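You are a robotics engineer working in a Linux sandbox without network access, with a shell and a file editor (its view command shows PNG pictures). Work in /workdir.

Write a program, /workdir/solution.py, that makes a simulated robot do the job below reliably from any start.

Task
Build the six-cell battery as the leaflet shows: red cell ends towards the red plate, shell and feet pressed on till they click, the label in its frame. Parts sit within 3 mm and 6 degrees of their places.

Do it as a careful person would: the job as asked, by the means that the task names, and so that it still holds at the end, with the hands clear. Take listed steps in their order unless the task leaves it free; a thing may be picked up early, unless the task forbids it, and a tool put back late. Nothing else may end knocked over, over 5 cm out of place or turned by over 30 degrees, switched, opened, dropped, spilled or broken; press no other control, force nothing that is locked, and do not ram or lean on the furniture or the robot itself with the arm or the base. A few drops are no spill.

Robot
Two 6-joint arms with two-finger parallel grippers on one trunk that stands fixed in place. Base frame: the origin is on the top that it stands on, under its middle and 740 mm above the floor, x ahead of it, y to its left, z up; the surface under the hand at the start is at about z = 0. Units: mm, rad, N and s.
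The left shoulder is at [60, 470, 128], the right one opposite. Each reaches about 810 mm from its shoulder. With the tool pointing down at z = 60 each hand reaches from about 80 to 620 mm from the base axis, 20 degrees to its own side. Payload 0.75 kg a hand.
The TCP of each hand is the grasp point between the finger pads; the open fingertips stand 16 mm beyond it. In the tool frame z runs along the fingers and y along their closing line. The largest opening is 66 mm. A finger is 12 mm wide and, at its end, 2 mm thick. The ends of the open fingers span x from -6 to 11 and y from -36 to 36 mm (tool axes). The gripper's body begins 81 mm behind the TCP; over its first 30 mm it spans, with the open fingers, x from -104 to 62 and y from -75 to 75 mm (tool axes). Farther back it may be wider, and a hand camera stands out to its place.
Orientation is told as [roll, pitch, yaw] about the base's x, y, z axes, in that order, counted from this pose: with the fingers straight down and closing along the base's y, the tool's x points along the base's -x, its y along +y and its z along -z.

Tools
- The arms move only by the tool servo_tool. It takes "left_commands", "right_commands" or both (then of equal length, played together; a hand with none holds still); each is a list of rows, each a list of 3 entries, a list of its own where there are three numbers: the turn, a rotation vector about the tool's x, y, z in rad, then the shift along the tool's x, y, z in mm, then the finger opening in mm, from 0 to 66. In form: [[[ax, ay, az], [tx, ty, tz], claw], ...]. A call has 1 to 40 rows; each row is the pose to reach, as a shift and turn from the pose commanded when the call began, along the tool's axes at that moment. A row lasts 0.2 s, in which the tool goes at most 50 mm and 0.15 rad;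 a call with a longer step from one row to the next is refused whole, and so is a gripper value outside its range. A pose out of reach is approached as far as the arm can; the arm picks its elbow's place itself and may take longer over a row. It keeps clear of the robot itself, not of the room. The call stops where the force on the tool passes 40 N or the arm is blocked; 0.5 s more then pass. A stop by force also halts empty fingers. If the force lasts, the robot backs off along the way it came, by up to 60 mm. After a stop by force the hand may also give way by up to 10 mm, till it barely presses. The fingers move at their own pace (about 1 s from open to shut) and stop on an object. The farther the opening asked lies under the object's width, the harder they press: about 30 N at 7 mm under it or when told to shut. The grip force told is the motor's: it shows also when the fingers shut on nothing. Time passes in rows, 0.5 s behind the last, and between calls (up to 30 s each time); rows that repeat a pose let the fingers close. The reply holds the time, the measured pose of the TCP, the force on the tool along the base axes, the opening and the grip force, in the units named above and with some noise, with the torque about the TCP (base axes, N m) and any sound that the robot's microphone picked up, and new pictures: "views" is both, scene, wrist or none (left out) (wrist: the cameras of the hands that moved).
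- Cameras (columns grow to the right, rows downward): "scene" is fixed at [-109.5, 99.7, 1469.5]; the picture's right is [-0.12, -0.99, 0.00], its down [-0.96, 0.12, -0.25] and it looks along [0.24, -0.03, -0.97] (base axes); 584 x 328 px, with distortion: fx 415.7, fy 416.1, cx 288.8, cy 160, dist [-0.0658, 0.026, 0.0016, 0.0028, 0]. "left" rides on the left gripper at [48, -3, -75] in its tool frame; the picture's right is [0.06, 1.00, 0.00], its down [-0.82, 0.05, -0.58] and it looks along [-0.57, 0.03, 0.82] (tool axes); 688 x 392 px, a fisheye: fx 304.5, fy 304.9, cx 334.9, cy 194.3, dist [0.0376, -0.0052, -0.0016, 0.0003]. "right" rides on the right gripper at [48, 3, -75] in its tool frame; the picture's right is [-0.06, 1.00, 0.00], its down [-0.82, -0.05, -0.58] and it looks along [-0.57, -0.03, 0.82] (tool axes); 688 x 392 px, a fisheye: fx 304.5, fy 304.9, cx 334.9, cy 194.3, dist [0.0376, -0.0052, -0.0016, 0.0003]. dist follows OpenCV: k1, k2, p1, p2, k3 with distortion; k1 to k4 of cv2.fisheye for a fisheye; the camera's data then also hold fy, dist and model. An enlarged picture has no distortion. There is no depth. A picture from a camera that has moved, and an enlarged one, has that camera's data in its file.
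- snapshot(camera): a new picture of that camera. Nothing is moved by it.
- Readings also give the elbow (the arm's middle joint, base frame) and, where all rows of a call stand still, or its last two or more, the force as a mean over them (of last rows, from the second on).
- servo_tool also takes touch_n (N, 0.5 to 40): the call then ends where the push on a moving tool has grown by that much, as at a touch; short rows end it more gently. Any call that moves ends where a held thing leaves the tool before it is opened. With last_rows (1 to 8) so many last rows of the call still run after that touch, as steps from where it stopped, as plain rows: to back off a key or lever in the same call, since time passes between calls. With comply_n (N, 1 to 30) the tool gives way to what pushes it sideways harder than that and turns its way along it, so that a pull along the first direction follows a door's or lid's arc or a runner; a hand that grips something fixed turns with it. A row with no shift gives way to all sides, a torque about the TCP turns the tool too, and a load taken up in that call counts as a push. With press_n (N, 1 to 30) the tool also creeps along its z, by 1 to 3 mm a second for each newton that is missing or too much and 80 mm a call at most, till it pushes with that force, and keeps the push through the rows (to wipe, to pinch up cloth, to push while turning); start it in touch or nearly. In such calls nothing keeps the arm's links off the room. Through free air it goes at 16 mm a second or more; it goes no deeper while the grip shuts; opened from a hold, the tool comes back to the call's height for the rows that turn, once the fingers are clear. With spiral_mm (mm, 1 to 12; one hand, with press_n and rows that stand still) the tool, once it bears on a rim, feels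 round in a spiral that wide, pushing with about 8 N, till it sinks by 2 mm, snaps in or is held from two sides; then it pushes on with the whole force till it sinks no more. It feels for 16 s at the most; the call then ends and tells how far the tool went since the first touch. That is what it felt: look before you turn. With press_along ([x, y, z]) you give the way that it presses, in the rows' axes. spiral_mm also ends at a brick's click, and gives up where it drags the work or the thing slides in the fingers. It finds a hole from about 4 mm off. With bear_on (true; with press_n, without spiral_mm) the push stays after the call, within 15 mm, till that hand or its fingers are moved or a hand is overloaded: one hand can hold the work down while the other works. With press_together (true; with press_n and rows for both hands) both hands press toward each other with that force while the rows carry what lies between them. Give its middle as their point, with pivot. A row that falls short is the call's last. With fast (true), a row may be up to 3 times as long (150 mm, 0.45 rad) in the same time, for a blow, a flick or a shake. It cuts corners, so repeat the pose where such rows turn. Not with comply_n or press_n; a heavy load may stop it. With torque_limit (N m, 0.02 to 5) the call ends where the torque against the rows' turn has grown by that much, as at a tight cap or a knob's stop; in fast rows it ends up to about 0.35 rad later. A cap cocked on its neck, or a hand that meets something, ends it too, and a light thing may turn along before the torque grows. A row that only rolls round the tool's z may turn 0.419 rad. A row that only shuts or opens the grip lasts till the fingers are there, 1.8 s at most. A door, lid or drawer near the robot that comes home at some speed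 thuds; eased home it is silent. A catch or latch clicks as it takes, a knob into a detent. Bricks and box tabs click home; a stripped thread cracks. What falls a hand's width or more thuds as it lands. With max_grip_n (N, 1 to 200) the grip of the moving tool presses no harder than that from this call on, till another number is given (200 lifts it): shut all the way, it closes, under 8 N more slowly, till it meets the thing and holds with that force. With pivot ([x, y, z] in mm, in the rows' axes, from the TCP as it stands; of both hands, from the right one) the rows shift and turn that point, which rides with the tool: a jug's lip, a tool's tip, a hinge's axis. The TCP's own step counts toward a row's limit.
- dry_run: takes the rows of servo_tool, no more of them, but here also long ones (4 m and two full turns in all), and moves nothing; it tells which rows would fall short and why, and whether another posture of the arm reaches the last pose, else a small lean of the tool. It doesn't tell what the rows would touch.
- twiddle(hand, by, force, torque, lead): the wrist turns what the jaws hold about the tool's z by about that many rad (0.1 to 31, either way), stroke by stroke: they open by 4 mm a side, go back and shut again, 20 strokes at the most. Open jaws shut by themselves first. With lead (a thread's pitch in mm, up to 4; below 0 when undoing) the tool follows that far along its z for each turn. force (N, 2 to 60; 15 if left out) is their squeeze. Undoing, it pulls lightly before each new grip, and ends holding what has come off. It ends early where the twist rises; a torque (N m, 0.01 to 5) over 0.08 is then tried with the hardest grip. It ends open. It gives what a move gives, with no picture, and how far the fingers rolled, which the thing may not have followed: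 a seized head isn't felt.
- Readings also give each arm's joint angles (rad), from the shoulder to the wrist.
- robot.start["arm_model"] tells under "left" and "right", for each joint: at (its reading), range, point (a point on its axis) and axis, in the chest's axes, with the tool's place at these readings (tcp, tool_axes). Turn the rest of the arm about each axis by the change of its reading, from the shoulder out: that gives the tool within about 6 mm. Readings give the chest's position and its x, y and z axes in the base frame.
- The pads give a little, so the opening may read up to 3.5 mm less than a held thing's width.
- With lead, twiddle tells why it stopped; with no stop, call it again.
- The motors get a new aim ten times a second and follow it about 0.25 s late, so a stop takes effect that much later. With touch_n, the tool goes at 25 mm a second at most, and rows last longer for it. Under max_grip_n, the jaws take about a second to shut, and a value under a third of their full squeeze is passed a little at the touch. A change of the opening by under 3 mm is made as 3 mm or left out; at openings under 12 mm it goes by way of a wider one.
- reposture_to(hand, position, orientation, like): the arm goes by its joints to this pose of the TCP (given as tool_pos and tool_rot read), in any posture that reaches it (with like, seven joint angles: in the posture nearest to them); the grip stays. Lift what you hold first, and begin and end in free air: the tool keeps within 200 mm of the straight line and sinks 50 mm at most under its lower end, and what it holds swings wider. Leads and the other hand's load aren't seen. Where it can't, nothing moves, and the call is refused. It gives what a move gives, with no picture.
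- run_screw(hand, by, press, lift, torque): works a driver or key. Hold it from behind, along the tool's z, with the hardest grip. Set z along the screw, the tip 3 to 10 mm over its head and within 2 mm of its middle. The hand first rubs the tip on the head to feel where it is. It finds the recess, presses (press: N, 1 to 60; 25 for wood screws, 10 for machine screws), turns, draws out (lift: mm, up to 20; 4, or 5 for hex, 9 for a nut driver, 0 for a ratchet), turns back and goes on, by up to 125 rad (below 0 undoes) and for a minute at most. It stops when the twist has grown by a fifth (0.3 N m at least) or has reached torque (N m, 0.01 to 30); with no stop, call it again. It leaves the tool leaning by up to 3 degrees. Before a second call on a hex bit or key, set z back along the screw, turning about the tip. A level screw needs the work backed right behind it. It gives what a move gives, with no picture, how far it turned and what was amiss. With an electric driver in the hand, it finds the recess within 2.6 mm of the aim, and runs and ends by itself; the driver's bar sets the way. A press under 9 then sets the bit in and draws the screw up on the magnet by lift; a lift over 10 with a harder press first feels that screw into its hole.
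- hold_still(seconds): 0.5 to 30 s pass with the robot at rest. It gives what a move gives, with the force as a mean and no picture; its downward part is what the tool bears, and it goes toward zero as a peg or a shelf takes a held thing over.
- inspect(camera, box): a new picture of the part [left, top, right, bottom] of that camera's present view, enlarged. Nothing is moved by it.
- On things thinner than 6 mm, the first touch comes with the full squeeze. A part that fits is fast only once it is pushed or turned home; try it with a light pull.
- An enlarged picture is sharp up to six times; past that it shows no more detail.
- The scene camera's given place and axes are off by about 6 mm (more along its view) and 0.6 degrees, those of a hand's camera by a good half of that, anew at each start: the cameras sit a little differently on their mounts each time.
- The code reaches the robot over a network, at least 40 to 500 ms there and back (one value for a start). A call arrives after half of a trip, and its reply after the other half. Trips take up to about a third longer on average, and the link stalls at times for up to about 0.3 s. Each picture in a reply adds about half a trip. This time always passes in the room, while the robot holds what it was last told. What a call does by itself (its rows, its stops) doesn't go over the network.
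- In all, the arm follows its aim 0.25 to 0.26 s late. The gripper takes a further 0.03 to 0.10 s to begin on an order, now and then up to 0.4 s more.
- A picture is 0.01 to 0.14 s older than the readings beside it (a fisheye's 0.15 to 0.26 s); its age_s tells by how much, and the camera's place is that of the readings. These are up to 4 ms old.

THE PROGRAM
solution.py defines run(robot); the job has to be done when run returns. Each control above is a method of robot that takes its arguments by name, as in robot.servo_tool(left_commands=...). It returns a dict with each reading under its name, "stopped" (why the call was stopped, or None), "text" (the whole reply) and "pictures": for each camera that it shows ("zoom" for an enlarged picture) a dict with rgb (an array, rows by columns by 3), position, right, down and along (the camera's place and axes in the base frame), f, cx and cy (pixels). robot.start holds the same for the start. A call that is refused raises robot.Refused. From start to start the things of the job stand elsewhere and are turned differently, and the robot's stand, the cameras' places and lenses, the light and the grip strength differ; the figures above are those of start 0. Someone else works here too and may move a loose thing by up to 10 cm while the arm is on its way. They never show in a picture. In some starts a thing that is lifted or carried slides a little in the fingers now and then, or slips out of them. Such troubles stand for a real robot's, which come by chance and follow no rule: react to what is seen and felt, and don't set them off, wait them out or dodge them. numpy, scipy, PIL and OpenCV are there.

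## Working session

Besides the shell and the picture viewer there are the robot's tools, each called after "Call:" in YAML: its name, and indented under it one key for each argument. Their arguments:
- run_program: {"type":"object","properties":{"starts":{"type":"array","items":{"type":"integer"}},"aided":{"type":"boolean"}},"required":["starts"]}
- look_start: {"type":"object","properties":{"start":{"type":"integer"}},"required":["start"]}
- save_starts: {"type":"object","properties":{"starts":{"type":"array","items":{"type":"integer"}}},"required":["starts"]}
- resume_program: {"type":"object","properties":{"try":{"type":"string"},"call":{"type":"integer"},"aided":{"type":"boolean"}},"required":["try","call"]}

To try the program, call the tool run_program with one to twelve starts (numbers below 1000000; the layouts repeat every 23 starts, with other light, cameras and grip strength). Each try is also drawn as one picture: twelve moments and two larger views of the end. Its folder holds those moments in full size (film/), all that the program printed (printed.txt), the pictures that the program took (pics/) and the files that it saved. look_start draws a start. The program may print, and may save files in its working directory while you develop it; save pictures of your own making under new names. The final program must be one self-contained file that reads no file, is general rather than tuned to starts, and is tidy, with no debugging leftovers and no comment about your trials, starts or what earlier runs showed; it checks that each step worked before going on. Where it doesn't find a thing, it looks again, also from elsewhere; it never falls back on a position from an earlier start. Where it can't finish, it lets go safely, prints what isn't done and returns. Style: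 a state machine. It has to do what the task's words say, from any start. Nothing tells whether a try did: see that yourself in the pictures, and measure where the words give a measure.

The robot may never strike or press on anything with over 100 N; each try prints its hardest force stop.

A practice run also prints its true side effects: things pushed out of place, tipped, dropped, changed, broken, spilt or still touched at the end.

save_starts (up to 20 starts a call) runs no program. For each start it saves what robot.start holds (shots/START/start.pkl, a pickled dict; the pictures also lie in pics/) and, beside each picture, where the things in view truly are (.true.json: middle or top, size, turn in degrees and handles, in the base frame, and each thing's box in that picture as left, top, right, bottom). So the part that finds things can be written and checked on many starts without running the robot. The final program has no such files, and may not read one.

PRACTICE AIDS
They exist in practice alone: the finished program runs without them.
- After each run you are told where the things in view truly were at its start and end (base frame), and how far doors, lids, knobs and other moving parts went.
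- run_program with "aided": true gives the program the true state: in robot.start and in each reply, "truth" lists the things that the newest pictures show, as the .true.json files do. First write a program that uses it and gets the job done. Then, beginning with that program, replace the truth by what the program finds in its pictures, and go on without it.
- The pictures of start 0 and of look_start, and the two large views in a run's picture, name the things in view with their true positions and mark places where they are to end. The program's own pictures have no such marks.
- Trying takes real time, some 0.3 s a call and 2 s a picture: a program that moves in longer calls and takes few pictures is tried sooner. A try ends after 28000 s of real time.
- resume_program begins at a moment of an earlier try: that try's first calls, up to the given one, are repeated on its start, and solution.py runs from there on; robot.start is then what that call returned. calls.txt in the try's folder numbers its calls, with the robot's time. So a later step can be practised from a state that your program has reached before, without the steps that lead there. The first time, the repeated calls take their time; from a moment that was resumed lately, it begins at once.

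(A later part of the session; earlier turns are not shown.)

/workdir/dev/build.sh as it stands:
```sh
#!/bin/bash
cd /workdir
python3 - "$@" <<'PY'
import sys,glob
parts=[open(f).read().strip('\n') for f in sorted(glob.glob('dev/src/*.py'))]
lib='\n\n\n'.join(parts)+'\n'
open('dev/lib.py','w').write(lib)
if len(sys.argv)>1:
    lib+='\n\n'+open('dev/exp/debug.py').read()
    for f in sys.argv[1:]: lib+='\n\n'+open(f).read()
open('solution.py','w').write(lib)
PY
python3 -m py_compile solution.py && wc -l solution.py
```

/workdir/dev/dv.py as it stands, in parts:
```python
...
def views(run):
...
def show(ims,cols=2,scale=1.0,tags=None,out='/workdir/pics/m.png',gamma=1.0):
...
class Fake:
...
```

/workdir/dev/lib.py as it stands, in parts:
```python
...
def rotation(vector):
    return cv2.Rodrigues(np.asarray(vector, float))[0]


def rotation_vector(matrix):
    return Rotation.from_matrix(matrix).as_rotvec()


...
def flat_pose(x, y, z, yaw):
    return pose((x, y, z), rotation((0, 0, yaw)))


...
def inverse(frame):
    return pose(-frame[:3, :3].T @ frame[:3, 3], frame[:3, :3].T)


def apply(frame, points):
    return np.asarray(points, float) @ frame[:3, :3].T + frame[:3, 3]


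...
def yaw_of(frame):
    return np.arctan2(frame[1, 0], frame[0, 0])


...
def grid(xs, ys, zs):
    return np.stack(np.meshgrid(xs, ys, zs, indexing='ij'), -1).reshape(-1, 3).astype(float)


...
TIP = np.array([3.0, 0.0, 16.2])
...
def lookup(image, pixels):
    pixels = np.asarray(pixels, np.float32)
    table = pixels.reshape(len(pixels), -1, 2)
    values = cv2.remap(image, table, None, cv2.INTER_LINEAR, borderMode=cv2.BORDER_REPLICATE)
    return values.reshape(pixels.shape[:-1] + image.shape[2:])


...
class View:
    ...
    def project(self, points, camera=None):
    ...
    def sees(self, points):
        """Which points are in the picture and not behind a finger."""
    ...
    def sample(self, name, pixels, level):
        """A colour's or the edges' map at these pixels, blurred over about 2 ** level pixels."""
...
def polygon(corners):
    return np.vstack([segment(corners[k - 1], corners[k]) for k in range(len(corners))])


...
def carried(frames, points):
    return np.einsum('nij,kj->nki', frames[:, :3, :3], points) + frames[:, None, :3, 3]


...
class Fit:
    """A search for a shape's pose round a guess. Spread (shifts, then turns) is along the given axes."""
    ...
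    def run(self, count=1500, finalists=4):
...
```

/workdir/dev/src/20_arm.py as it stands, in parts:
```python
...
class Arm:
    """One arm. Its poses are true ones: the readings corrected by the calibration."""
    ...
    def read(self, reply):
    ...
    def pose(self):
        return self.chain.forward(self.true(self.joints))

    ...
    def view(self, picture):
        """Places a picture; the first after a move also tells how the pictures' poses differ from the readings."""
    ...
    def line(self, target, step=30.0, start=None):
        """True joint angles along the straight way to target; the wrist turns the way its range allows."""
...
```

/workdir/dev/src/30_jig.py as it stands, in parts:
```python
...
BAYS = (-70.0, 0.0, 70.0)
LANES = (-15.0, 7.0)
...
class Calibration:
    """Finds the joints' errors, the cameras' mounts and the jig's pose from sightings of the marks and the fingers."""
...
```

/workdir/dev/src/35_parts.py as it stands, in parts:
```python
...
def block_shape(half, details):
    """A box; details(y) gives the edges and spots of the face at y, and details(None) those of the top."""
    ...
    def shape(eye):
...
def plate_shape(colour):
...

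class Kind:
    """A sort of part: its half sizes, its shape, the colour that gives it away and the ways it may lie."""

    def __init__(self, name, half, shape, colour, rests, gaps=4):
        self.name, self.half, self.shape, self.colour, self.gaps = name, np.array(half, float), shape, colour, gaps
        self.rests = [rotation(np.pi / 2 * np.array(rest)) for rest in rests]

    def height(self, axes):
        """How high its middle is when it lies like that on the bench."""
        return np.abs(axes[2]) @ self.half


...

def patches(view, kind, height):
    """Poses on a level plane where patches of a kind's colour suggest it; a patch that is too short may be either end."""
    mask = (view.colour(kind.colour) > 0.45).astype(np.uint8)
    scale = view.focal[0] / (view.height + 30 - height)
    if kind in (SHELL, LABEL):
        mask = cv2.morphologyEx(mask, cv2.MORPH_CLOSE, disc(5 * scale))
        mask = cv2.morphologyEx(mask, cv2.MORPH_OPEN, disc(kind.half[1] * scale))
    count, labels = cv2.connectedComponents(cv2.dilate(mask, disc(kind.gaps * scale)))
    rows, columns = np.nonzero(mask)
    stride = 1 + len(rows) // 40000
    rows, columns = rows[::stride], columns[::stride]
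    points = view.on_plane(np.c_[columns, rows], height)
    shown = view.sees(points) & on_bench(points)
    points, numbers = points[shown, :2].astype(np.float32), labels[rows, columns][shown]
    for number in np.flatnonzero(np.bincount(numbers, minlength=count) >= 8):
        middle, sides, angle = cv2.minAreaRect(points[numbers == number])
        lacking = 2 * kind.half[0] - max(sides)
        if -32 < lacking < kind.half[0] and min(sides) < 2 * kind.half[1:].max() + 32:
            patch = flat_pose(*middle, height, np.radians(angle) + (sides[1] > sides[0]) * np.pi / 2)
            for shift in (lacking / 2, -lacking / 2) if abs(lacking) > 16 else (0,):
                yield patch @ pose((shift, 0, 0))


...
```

View /workdir/pics/m.png

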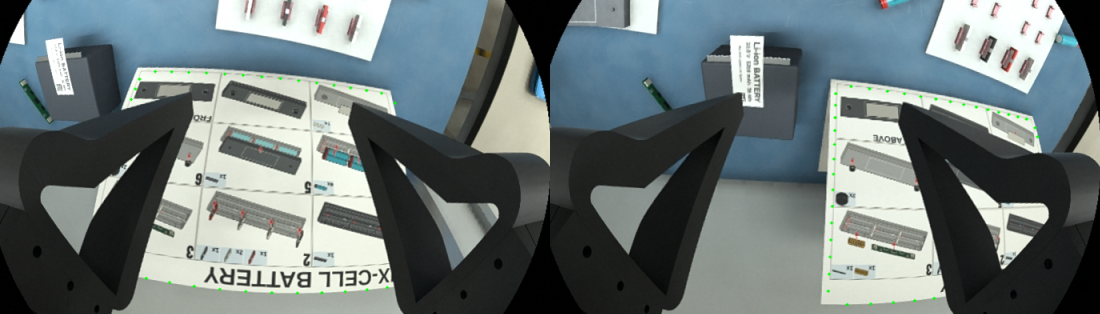

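```bash
cd /workdir/dev; python3 - <<'EOF'
s=open('src/35_parts.py').read()
a=s.index('class Kind'); b=s.index('def patches')
s=s[:a]+'''def leaflet_shape(eye):
    return polygon(apply(LEAFLET_SHEET, [(0, -210, -148), (0, 210, -148), (0, 210, 148), (0, -210, 148)])), []


class Kind:
    """A sort of part.

    half: its half sizes; colour and gaps: the colour that gives it away, and the gaps in that colour;
    rests: the ways it may lie, in quarter turns; spins: how many turns about z leave it the same;
    tips: the height, from its middle, at which the fingertips take it; shifts: where along it they may;
    entry and release: how far over its seat it is lined up and let go; force: the most that it is pressed with.
    """

    def __init__(self, name, half, shape, colour, gaps=4, rests=((0, 0, 0), (1, 0, 0), (-1, 0, 0)), spins=2,
                 tips=2.5, shifts=(0,), entry=14.0, release=1.5, force=24.0):
        self.name, self.half, self.shape, self.colour, self.gaps = name, np.array(half, float), shape, colour, gaps
        self.rests = [rotation(np.pi / 2 * np.array(rest)) for rest in rests]
        self.spins = [flat_pose(0, 0, 0, 2 * np.pi * k / spins) for k in range(spins)]
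        self.tips, self.shifts, self.entry, self.release, self.force = tips, shifts, entry, release, force

    def height(self, axes):
        """How high its middle is when it lies like that on the bench."""
        return self.half[2] if self is CELL else np.abs(axes[2]) @ self.half

    def corners(self, frame):
        return apply(frame, grid((-1, 1), (-1, 1), (-1, 1)) * self.half)


LEAFLET_SHEET = pose(axes=rotation((0, 0.46, 0))) @ pose((0, 0, 148))
EITHER_WAY = ((0, 0, 0), (0, 0, 2))
BLACK_PLATE = Kind('black plate', (20.5, 2, 9), plate_shape('dark'), 'dark', 9, shifts=(0, 8, -8))
WHITE_PLATE = Kind('white plate', (20.5, 2, 9), plate_shape('pale'), 'odd', 7, shifts=(0, 8, -8))
RED_PLATE = Kind('red plate', (20.5, 2, 9), plate_shape('red'), 'red', 11, shifts=(0, 8, -8))
BOARD = Kind('board', (60, 3, 9), block_shape((60, 0.8, 9), board_details), 'green', 15, shifts=(0, 14, -14))
CONNECTOR = Kind('connector', (20, 3, 9), block_shape((20, 3, 9), connector_details), 'yellow', shifts=(0, 8, -8))
CELL = Kind('cell', (32.5, 9, 9), cell_shape, 'teal', 4, EITHER_WAY, 1, -3.0, (0, 7, -7, 14, -14), 21.0, 6.5)
SHELL = Kind('upper shell', (112, 29, 7.5), shell_shape, 'grey', 1, EITHER_WAY[:1], 2, -1.0, (0, 12, -12), 15.0, 1.0, 30.0)
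FOOT = Kind('foot', (8, 8, 4), foot_shape, 'dark', 4, EITHER_WAY[:1], 8, -2.5, (0,), 7.5, 0.0, 30.0)
LABEL = Kind('label', (45, 19, 0.1), label_shape, 'white', 1, EITHER_WAY)
PLATES = (BLACK_PLATE, WHITE_PLATE, RED_PLATE)


'''+s[b:]
s=s.replace("for shift in (lacking / 2, -lacking / 2) if abs(lacking) > 16 else (0,):","for shift in (lacking / 2, -lacking / 2) if abs(lacking) > 22 else (0,):")
open('src/35_parts.py','w').write(s)
EOF
cat > src/40_bench.py <<'EOF'
# --------------------------------------------------------------------------- what stands on the bench

DISPENSER_TOP = 75.0
SHELL_TOP = 31.0
CARRY = 72.0


class Part:
    def __init__(self, kind, frame, score):
        self.kind, self.pose, self.score = kind, frame, score
        self.seat, self.misses = None, 0

    @property
    def place(self):
        return self.pose[:3, 3]

    def box(self):
        return Box(self.pose, self.kind.half, 1.0)


class Seat:
    """A part's place in the battery, in the jig's frame."""

    def __init__(self, step, kind, x, y, z, yaw=0.0):
        self.step, self.kind, self.pose = step, kind, flat_pose(x, y, z, yaw)
        self.part, self.tries = None, 0


def leaflet_seats():
    """The seats in the leaflet's order."""
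    plates = zip((BLACK_PLATE, WHITE_PLATE, WHITE_PLATE, RED_PLATE), (-105, -35, 35, 105))
    return ([Seat(2, kind, x, -4.0, 19, np.pi / 2) for kind, x in plates]
            + [Seat(3, BOARD, -30, 22.25, 19), Seat(3, CONNECTOR, 70, 22.25, 19)]
            + [Seat(4, CELL, bay, lane, 19) for bay in BAYS for lane in LANES]
            + [Seat(5, SHELL, 0, 0.45, SHELL_TOP - 7.5)]
            + [Seat(6, FOOT, x, 0.45, SHELL_TOP + 4) for x in (-90, 90)]
            + [Seat(7, LABEL, 0, 0.45, SHELL_TOP)])


class Box:
    """Something to keep away from by a margin."""

    def __init__(self, frame, half, margin):
        self.place, self.inverse, self.half, self.margin = frame[:3, 3], inverse(frame), np.array(half, float), margin

    def clearance(self, points):
        outside = np.abs(apply(self.inverse, points)) - self.half
        return np.linalg.norm(np.maximum(outside, 0), axis=-1) + np.minimum(outside.max(-1), 0) - self.margin


FINGER_SKIN = np.array([(x, y, TIP[2] - up) for up in (0, 3, 6, 10, 15, 22, 30, 45, 60, 75)
                        for x in np.linspace(-2 - 0.36 * up, 8 + 0.19 * up, 4) for y in (0.1 * up, 1.5 + 0.46 * up)])
HAND_SKIN = np.vstack([grid((-40, -6, 28), np.linspace(-78, 78, 9), (-75, -105)), grid((38, 62), (-22, 0, 22), (-72, -100)),
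                       grid((-120, -90, -60), (-25, 0, 25), (-94, -145)), grid((-35, 35), (-35, 35), (-160, -200, -235))])


def hand_points(tool, width):
    """Points on the skin of the hand; those of the fingers come first."""
    finger = FINGER_SKIN + (0, width / 2, 0)
    return apply(tool, np.vstack([finger, finger * (1, -1, 1), HAND_SKIN]))


class Bench:
    """The parts, the seats and all that the hands must keep clear of."""

    CELLS = grid(np.arange(-100, 760, 5), np.arange(-700, 700, 5), (0,)).reshape(172, 280, 3)

    def __init__(self, arms, calibration):
        self.calibration, self.parts, self.seats = calibration, [], leaflet_seats()
        self.bare = np.zeros(self.CELLS.shape[:2], np.float32)
        self.fixtures = {'trunk': Box(pose(), (38, 38, 600), 10)}
        for arm in arms:
            self.fixtures[arm.side + ' plate'] = Box(pose(arm.chain.points[0] * (1, 1, 0)), (92, 92, 20), 5)
            self.fixtures[arm.side + ' base'] = Box(pose(arm.chain.points[0] * (1, 1, 0)), (50, 50, 165), 10)

    @property
    def jig(self):
        return self.calibration.jig

    def goal(self, seat):
        return self.jig @ seat.pose

    def loose(self, kind):
        return [part for part in self.parts if part.kind is kind and part.seat is None]

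    def open_seats(self, kind):
        return [seat for seat in self.seats if seat.kind is kind and seat.part is None]

    def in_jig(self, place):
        return (np.abs(apply(inverse(self.jig), place)[:2]) < (128, 45)).all()

    def may_lie(self, place):
        """Whether a part could lie loose there."""
        return not self.in_jig(place) and all(box.clearance(place) + box.margin > 3 for box in self.fixtures.values())

    def boxes(self, ignore=(), jig=True):
        boxes = list(self.fixtures.values()) + [part.box() for part in self.parts if part not in ignore and (jig or not part.seat)]
        if jig and self.jig is not None:
            boxes += [Box(self.jig, (112, 29, 22), 1), Box(self.jig, (126, 43, 14), 1)]
        return boxes

    def clearance(self, tool, width, boxes, load=None):
        """The least room that the hand, and the points of its load, have at that pose."""
        points = hand_points(tool, width)
        room = min(points[:, 2].min() + 2, points[2 * len(FINGER_SKIN):, 2].min() - 12)
        points = points if load is None else np.vstack([points, apply(tool, load)])
        near = [box for box in boxes if box.clearance(tool[:3, 3]) < 260]
        return min([room] + [box.clearance(points).min() for box in near])

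    def note_bare(self, view):
        """Marks where the picture shows the bare bench."""
        blue = view.sample('blue', view.project(self.CELLS), 0) * view.sees(self.CELLS)
        self.bare = np.maximum(self.bare, blue * (np.linalg.norm(self.CELLS - view.pose[:3, 3], axis=2) < 1.8 * view.height))

    def is_bare(self, points):
        return lookup(self.bare, ((points - self.CELLS[0, 0]) / 5)[:, 1::-1]) > 0.5

    def find_leaflet(self, views):
        """The leaflet hides a long strip of the bench, with bare bench before it and at its ends."""
        hidden = grid((10, 50, 90), np.linspace(-200, 200, 21), (0,))
        bare = np.vstack([grid((-12,), np.linspace(-200, 200, 21), (0,)), grid((10, 30, 50, 70, 90), (-225, 225), (0,))])
        frames = np.array([flat_pose(x, y, 0, yaw) for x, y, yaw in grid(range(350, 650, 10), range(-460, 470, 10), (-0.2, 0, 0.2))])
        share = [self.is_bare(carried(frames, points).reshape(-1, 3)[None].reshape(len(frames), -1, 3)).mean(1) for points in (bare, hidden)]
        guess = frames[np.argmax(share[0] - 2 * share[1])]
        fit = Fit(leaflet_shape, views, guess, (6, 10, 2, 0.003, 0.03, 0.04)).run(600)
        if fit.lines > 0.3:
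            self.fixtures['leaflet'] = Box(fit.pose @ LEAFLET_SHEET @ pose((5, 0, 0)), (5, 210, 149), 8)
            self.fixtures['stand'] = Box(fit.pose @ pose((100, 0, 0)), (95, 210, 16), 3)
        return fit

    def note_dispenser(self, label):
        level = flat_pose(*label[:2, 3], 0, yaw_of(label))
        self.fixtures['dispenser'] = Box(level @ pose((36, 0, 0)), (54, 58, DISPENSER_TOP), 4)
        self.fixtures['peel bar'] = Box(level @ pose((-18, 0, DISPENSER_TOP - 3)), (5, 50, 3), 1.5)

    def note(self, kind, fit):
        """Takes in a sighting: a new part, or a better pose for a known one."""
        for part in list(self.parts):
            if part.seat is None and (part.kind is LABEL) == (kind is LABEL):
                inside = (part.box().clearance(fit.pose[:3, 3]) < 4 or Box(fit.pose, kind.half, 1).clearance(part.place) < 4)
                if inside and fit.score <= part.score:
                    return
                if inside:
                    self.parts.remove(part)
        self.parts.append(Part(kind, fit.pose, fit.score))
EOF
sed -i 's/lookup(self.bare, ((points - self.CELLS\[0, 0\]) \/ 5)\[:, 1::-1\])/lookup(self.bare, ((points - self.CELLS[0, 0]) \/ 5)[..., 1::-1])/; s/carried(frames, points).reshape(-1, 3)\[None\].reshape(len(frames), -1, 3)/carried(frames, points)/' src/40_bench.py
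./build.sh; cat > t19.py <<'EOF'
from dv import *
import time
ims=[]
for s in (0,1,6,7,8,10,11,12,13,17,20,21):
    V=[v for v in views(f'013_start{s}') if v.tag=='survey']; F=Fake(s); A=[Arm(F,k) for k in ('left','right')]; C=Calibration(A); C.jig=V[0].jig; B=Bench(A,C); t=time.time()
    for v in V: B.note_bare(v)
    f=B.find_leaflet(V); print(s,round(time.time()-t,1),round(f.lines,2),f.guess[:2,3],f.pose[:3,3],rotation_vector(f.pose[:3,:3]))
    im=np.dstack([(255*B.bare).astype(np.uint8)]*3); p=((apply(f.pose,[(0,-210,0),(0,210,0)])-B.CELLS[0,0])/5)[:,1::-1].astype(int); cv2.line(im,tuple(p[0]),tuple(p[1]),(255,0,0),1); ims.append(im[::-1,::-1])
show(ims,4,1)
EOF
OMP_NUM_THREADS=1 python3 t19.py
```

```text
1180 solution.py
0 0.8 0.49 [500. 200.] [494.6  203.89  -1.95] [-0.    0.   -0.02]
1 0.7 0.68 [490. 170.] [489.7  176.72   3.56] [ 0.   -0.02  0.01]
6 0.7 0.59 [490. 200.] [486.4  198.65   1.86] [ 0.   -0.01 -0.02]
7 0.7 0.61 [460. 380.] [464.27 368.76  -0.13] [ 0.    0.02 -0.07]
8 0.7 0.63 [470. 280.] [476.51 276.24   4.01] [0.   0.05 0.01]
10 0.7 0.63 [480. 310.] [480.06 305.76   4.81] [-0.    0.03  0.02]
11 0.6 0.57 [480. 410.] [489.53 399.14   1.24] [0.   0.02 0.01]
12 0.6 0.58 [480. 360.] [481.93 357.74   1.47] [ 0.   -0.01 -0.  ]
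13 0.7 0.64 [480. 420.] [480.81 417.1    3.  ] [ 0.    0.05 -0.05]
17 0.7 0.62 [480. 330.] [482.31 326.2    1.36] [-0.   -0.   -0.01]
20 0.7 0.61 [480. 380.] [481.29 378.22   2.57] [ 0.    0.01 -0.05]
21 0.8 0.57 [480. 190.] [485.21 195.76   4.37] [ 0.    0.04 -0.01]
```

View /workdir/pics/m.png

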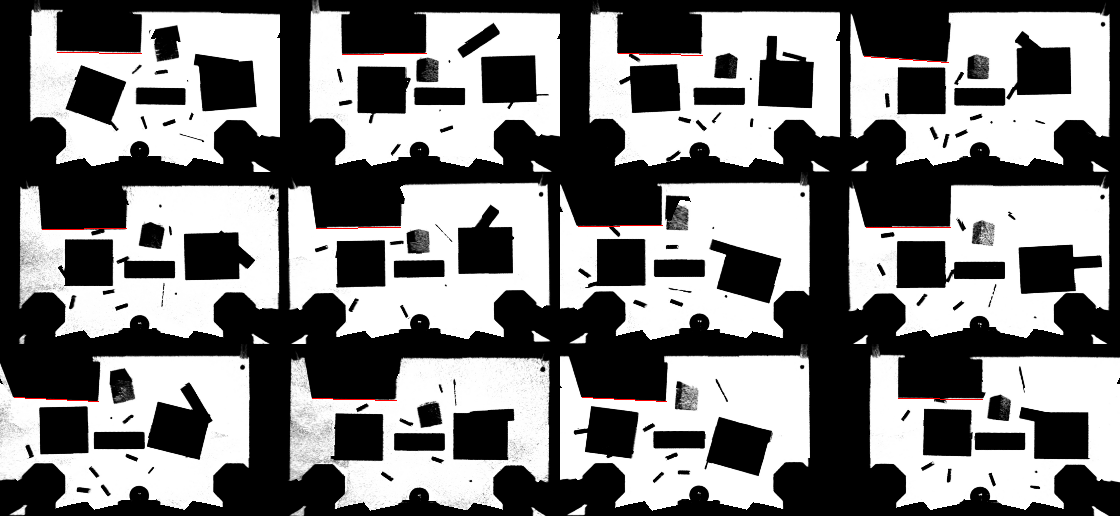

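```bash
cd /workdir && wc -l dev/src/*.py dev/exp/*.py && cat dev/build.sh
```

```text
   99 dev/src/10_geometry.py
  158 dev/src/15_pictures.py
  291 dev/src/20_arm.py
  159 dev/src/25_fit.py
  144 dev/src/30_jig.py
  172 dev/src/35_parts.py
  145 dev/src/40_bench.py
   20 dev/exp/common.py
   39 dev/exp/debug.py
   43 dev/exp/e1.py
   16 dev/exp/e2.py
   17 dev/exp/e3.py
   19 dev/exp/e4.py
   62 dev/exp/e5.py
   17 dev/exp/e6.py
   25 dev/exp/e7.py
 1426 total
#!/bin/bash
cd /workdir
python3 - "$@" <<'PY'
import sys,glob
parts=[open(f).read().strip('\n') for f in sorted(glob.glob('dev/src/*.py'))]
lib='\n\n\n'.join(parts)+'\n'
open('dev/lib.py','w').write(lib)
if len(sys.argv)>1:
    lib+='\n\n'+open('dev/exp/debug.py').read()
    for f in sys.argv[1:]: lib+='\n\n'+open(f).read()
open('solution.py','w').write(lib)
PY
python3 -m py_compile solution.py && wc -l solution.py
```

```bash
cd /workdir && cat dev/src/00*.py dev/src/10_geometry.py dev/src/15_pictures.py
```

```text
"""Builds the six-cell battery with two soft arms and their hand cameras."""
import copy

import cv2
import numpy as np
from scipy.spatial import ConvexHull
from scipy.spatial.transform import Rotation

# --------------------------------------------------------------------------- geometry
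# Poses are 4 x 4 matrices; lengths are in mm and angles in rad.

DOWN = np.diag([-1.0, 1.0, -1.0])
UP = np.array([0.0, 0.0, 1.0])


def rotation(vector):
    return cv2.Rodrigues(np.asarray(vector, float))[0]


def rotation_vector(matrix):
    return Rotation.from_matrix(matrix).as_rotvec()


def pose(place=(0, 0, 0), axes=None):
    result = np.eye(4)
    result[:3, 3] = place
    if axes is not None:
        result[:3, :3] = axes
    return result


def flat_pose(x, y, z, yaw):
    return pose((x, y, z), rotation((0, 0, yaw)))


def tool_pose(place, yaw=0.0, pitch=0.0, roll=0.0):
    """The hand pointing down, leant by roll and pitch and then turned by yaw."""
    return pose(place, Rotation.from_euler('xyz', (roll, pitch, yaw)).as_matrix() @ DOWN)


def inverse(frame):
    return pose(-frame[:3, :3].T @ frame[:3, 3], frame[:3, :3].T)


def apply(frame, points):
    return np.asarray(points, float) @ frame[:3, :3].T + frame[:3, 3]


def nudge(six):
    """The pose of a shift (first three numbers) and a rotation vector (last three)."""
    return pose(six[:3], rotation(six[3:]))


def shifted(frame, shift):
    return pose(frame[:3, 3] + shift, frame[:3, :3])


def turned(frame, vector):
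    """That pose, turned about its own origin by a rotation vector along the base's axes."""
    return pose(frame[:3, 3], rotation(vector) @ frame[:3, :3])


def yaw_of(frame):
    return np.arctan2(frame[1, 0], frame[0, 0])


def wrap(angle):
    return (angle + np.pi) % (2 * np.pi) - np.pi


def unit(vector):
    vector = np.asarray(vector, float)
    return vector / np.maximum(np.linalg.norm(vector, axis=-1, keepdims=True), 1e-12)


def orthonormal(matrix):
    left, _, right = np.linalg.svd(matrix)
    return left @ right


def ramp(value, width):
    return np.clip(value / width, 0, 1)


def grid(xs, ys, zs):
    return np.stack(np.meshgrid(xs, ys, zs, indexing='ij'), -1).reshape(-1, 3).astype(float)


def least_squares(residuals, start, steps=6, delta=1e-4):
    """Gauss-Newton; residuals(x) gives the robust residuals first and the priors second."""
    x = np.array(start, float)
    for step in range(steps):
        data, prior = residuals(x)
        value = np.r_[data, prior]
        slope = np.array([(np.concatenate(residuals(x + delta * e)) - value) / delta for e in np.eye(len(x))]).T
        width = max(1.0, 30.0 / 3 ** step)
        weight = np.r_[1 / np.sqrt(1 + (data / width) ** 2), np.ones(len(prior))]
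        x -= np.linalg.lstsq(slope * weight[:, None], value * weight, rcond=None)[0]
    return x
# --------------------------------------------------------------------------- pictures

FAINT = 0.015
TIP = np.array([3.0, 0.0, 16.2])
FINGER = np.vstack([grid((-2, 8), (0, 1.5), (16.2,)), grid((-30,), (7.5, 27), (-57,)), grid((29,), (5, 28), (-52,)),
                    grid((-20, 18), (5, 24), (-33,)), grid((-20, 22), (8, 40), (-80,))])
FINGER_FACES = ConvexHull(FINGER).equations


def neutral(red, blue):
    return ramp(0.15 - np.hypot(red, blue), 0.07)


# Colours, by the logarithms of red over green (r) and of blue over green (b), by the brightness (light)
# and by the brightness over that of the surroundings (ratio).
COLOURS = {
    'teal': lambda r, b, light, ratio: ramp(-r - 1.6 * np.maximum(b + 0.03, 0) - 0.08, 0.12) * ramp(b + 0.15, 0.08),
    'green': lambda r, b, light, ratio: ramp(-r - 0.06, 0.1) * ramp(-b - 0.05, 0.1),
    'red': lambda r, b, light, ratio: ramp(r - 0.4, 0.15) * ramp(b + 0.4 * r + 0.02, 0.1),
    'pink': lambda r, b, light, ratio: ramp(r - 0.12, 0.08) * ramp(b + 0.04, 0.04),
    'yellow': lambda r, b, light, ratio: ramp(-b - 1.5 * np.abs(r - 0.02) - 0.13, 0.15),
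    'blue': lambda r, b, light, ratio: ramp(-r - 0.08, 0.06) * ramp(b + 0.35 * r + 0.01, 0.04),
    'dark': lambda r, b, light, ratio: np.maximum(ramp(75 - light, 30), ramp(0.72 - ratio, 0.2)) * ramp(0.25 - np.hypot(r, b), 0.1),
    'grey': lambda r, b, light, ratio: neutral(r, b) * ramp(light - 55, 25) * ramp(190 - light, 25),
    'pale': lambda r, b, light, ratio: neutral(r, b) * ramp(light - 70, 30) * ramp(ratio - 0.6, 0.2),
    'white': lambda r, b, light, ratio: neutral(r, b) * ramp(light - 130, 30),
    'odd': lambda r, b, light, ratio: ramp(np.abs(ratio - 1) - 0.12, 0.1) * ramp(light - 60, 30) * ramp(r + 0.13, 0.08) * ramp(0.45 - r, 0.1),
}


def lookup(image, pixels):
    pixels = np.asarray(pixels, np.float32)
    table = pixels.reshape(len(pixels), -1, 2)
    values = cv2.remap(image, table, None, cv2.INTER_LINEAR, borderMode=cv2.BORDER_REPLICATE)
    return values.reshape(pixels.shape[:-1] + image.shape[2:])


def blocked(faces, eye, points):
    """Whether the sight lines from eye to the points pass through a convex body."""
    height, slope = faces[:, :3] @ eye + faces[:, 3], (points - eye) @ faces[:, :3].T
    crossing = -height / np.where(np.abs(slope) < 1e-9, 1e-9, slope)
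    enters = np.where(slope < 0, crossing, 0).max(-1)
    return enters < np.where(slope >= 0, crossing, 1).min(-1).clip(max=1)


class View:
    """A hand camera's picture, with its lens and the camera's pose."""

    def __init__(self, picture):
        self.rgb = np.ascontiguousarray(picture['rgb'])
        self.focal = np.array([picture['f'], picture.get('fy', picture['f'])], float)
        self.centre = np.array([picture['cx'], picture['cy']], float)
        self.fisheye = np.array(picture['dist'], float) if picture.get('model') == 'fisheye' else None
        axes = orthonormal(np.array([picture['right'], picture['down'], picture['along']], float).T)
        self.read = pose(picture['position'], axes)
        self.pose, self.height = self.read, max(self.read[2, 3], 100.0)
        self.tool, self.width, self.cast, self.maps = None, 66.0, np.zeros(2), {}

    def _bend(self, angle):
        k, square = self.fisheye, angle * angle
        return 1 + square * (k[0] + square * (k[1] + square * (k[2] + square * k[3])))

    def project(self, points, camera=None):
        camera = self.pose if camera is None else camera
        local = (np.asarray(points, float) - camera[:3, 3]) @ camera[:3, :3]
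        if self.fisheye is None:
            scale = 1 / np.maximum(local[..., 2], 1e-3)
        else:
            radius = np.hypot(local[..., 0], local[..., 1]) + 1e-12
            angle = np.minimum(np.arctan2(radius, local[..., 2]), 1.7)
            scale = angle * self._bend(angle) / radius
        return local[..., :2] * scale[..., None] * self.focal + self.centre

    def rays(self, pixels):
        flat = (np.asarray(pixels, float) - self.centre) / self.focal
        if self.fisheye is None:
            depth = np.ones(flat.shape[:-1])
        else:
            radius = np.linalg.norm(flat, axis=-1) + 1e-12
            angle = radius
            for _ in range(6):
                angle = radius / self._bend(angle)
            depth = radius / np.tan(angle)
        return unit(np.concatenate([flat, depth[..., None]], -1)) @ self.pose[:3, :3].T

    def on_plane(self, pixels, height):
        """Where the rays through these pixels meet the level plane at that height."""
        rays = self.rays(pixels)
        reach = (height - self.pose[2, 3]) / np.minimum(rays[..., 2], -1e-3)
        return self.pose[:3, 3] + rays * reach[..., None]

    def pixel_size(self, point):
        return np.linalg.norm(point - self.pose[:3, 3]) / self.focal[0]

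    def sees(self, points):
        """Which points are in the picture and not behind a finger."""
        pixels = self.project(points)
        inside = ((pixels > 3) & (pixels < np.array(self.rgb.shape[1::-1]) - 4)).all(-1)
        inside &= unit(points - self.pose[:3, 3]) @ self.pose[:3, 2] > 0.5
        if self.tool is not None:
            to_tool = inverse(self.tool)
            for side in (1, -1):
                mirror = np.array([1, side, 1])
                shift = np.array([0, self.width / 2, 0])
                inside &= ~blocked(FINGER_FACES, apply(to_tool, self.pose[:3, 3]) * mirror - shift,
                                   apply(to_tool, points) * mirror - shift)
        return inside

    def in_hand(self):
        """The same picture, placed in the tool's frame."""
        other = copy.copy(self)
        other.pose, other.tool = inverse(self.tool) @ self.pose, np.eye(4)
        return other

    def smooth(self):
        if 'smooth' not in self.maps:
            self.maps['smooth'] = cv2.GaussianBlur(self.rgb.astype(np.float32), (0, 0), 0.6 if self.fisheye is not None else 1.1)
        return self.maps['smooth']

    def colour(self, name):
        """How well each pixel matches a colour, from 0 to 1."""
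        if name not in self.maps:
            self.maps[name] = COLOURS[name](*self.tones()).astype(np.float32)
        return self.maps[name]

    def tones(self):
        if 'tones' not in self.maps:
            logs, light = np.log(self.smooth() + 8), self.smooth().mean(2)
            scale = self.height / self.focal[0] / 2
            small = cv2.resize(light, None, fx=scale, fy=scale, interpolation=cv2.INTER_AREA)
            ground = cv2.resize(cv2.medianBlur(small.astype(np.uint8), 21), light.shape[::-1]) + 10.0
            self.maps['tones'] = (logs[..., 0] - logs[..., 1] - self.cast[0], logs[..., 2] - logs[..., 1] - self.cast[1],
                                  light, (light + 10) / ground)
        return self.maps['tones']

    def edges(self):
        """Thin edges, as their strength times the cosine and the sine of twice their direction."""
        if 'edges' not in self.maps:
            image = self.smooth()
            level = 8 * (cv2.blur(image, (5, 5)).mean(2, keepdims=True) + 30)
            dx, dy = cv2.Sobel(image, cv2.CV_32F, 1, 0) / level, cv2.Sobel(image, cv2.CV_32F, 0, 1) / level
            double = np.dstack([(dx * dx - dy * dy).mean(2), (2 * dx * dy).mean(2)])
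            power, angle = np.linalg.norm(double, axis=2), np.arctan2(double[..., 1], double[..., 0]) / 2
            rows, columns = np.indices(power.shape, np.float32)
            crest = np.ones(power.shape, bool)
            for way in (1, -1):
                crest &= power >= cv2.remap(power, columns + way * np.cos(angle), rows + way * np.sin(angle), cv2.INTER_LINEAR)
            self.maps['edges'] = double * (crest / (power + FAINT ** 2))[..., None]
        return self.maps['edges']

    def sample(self, name, pixels, level):
        """A colour's or the edges' map at these pixels, blurred over about 2 ** level pixels."""
        if (name, 0) not in self.maps:
            self.maps[name, 0] = cv2.GaussianBlur(self.edges() if name == 'edges' else self.colour(name), (0, 0), 0.8)
        for k in range(1, level + 1):
            if (name, k) not in self.maps:
                self.maps[name, k] = cv2.pyrDown(self.maps[name, k - 1]) * (1.7 if name == 'edges' else 1)
        return lookup(self.maps[name, level], pixels / 2 ** level)cat: 'dev/src/00*.py': No such file or directory
```

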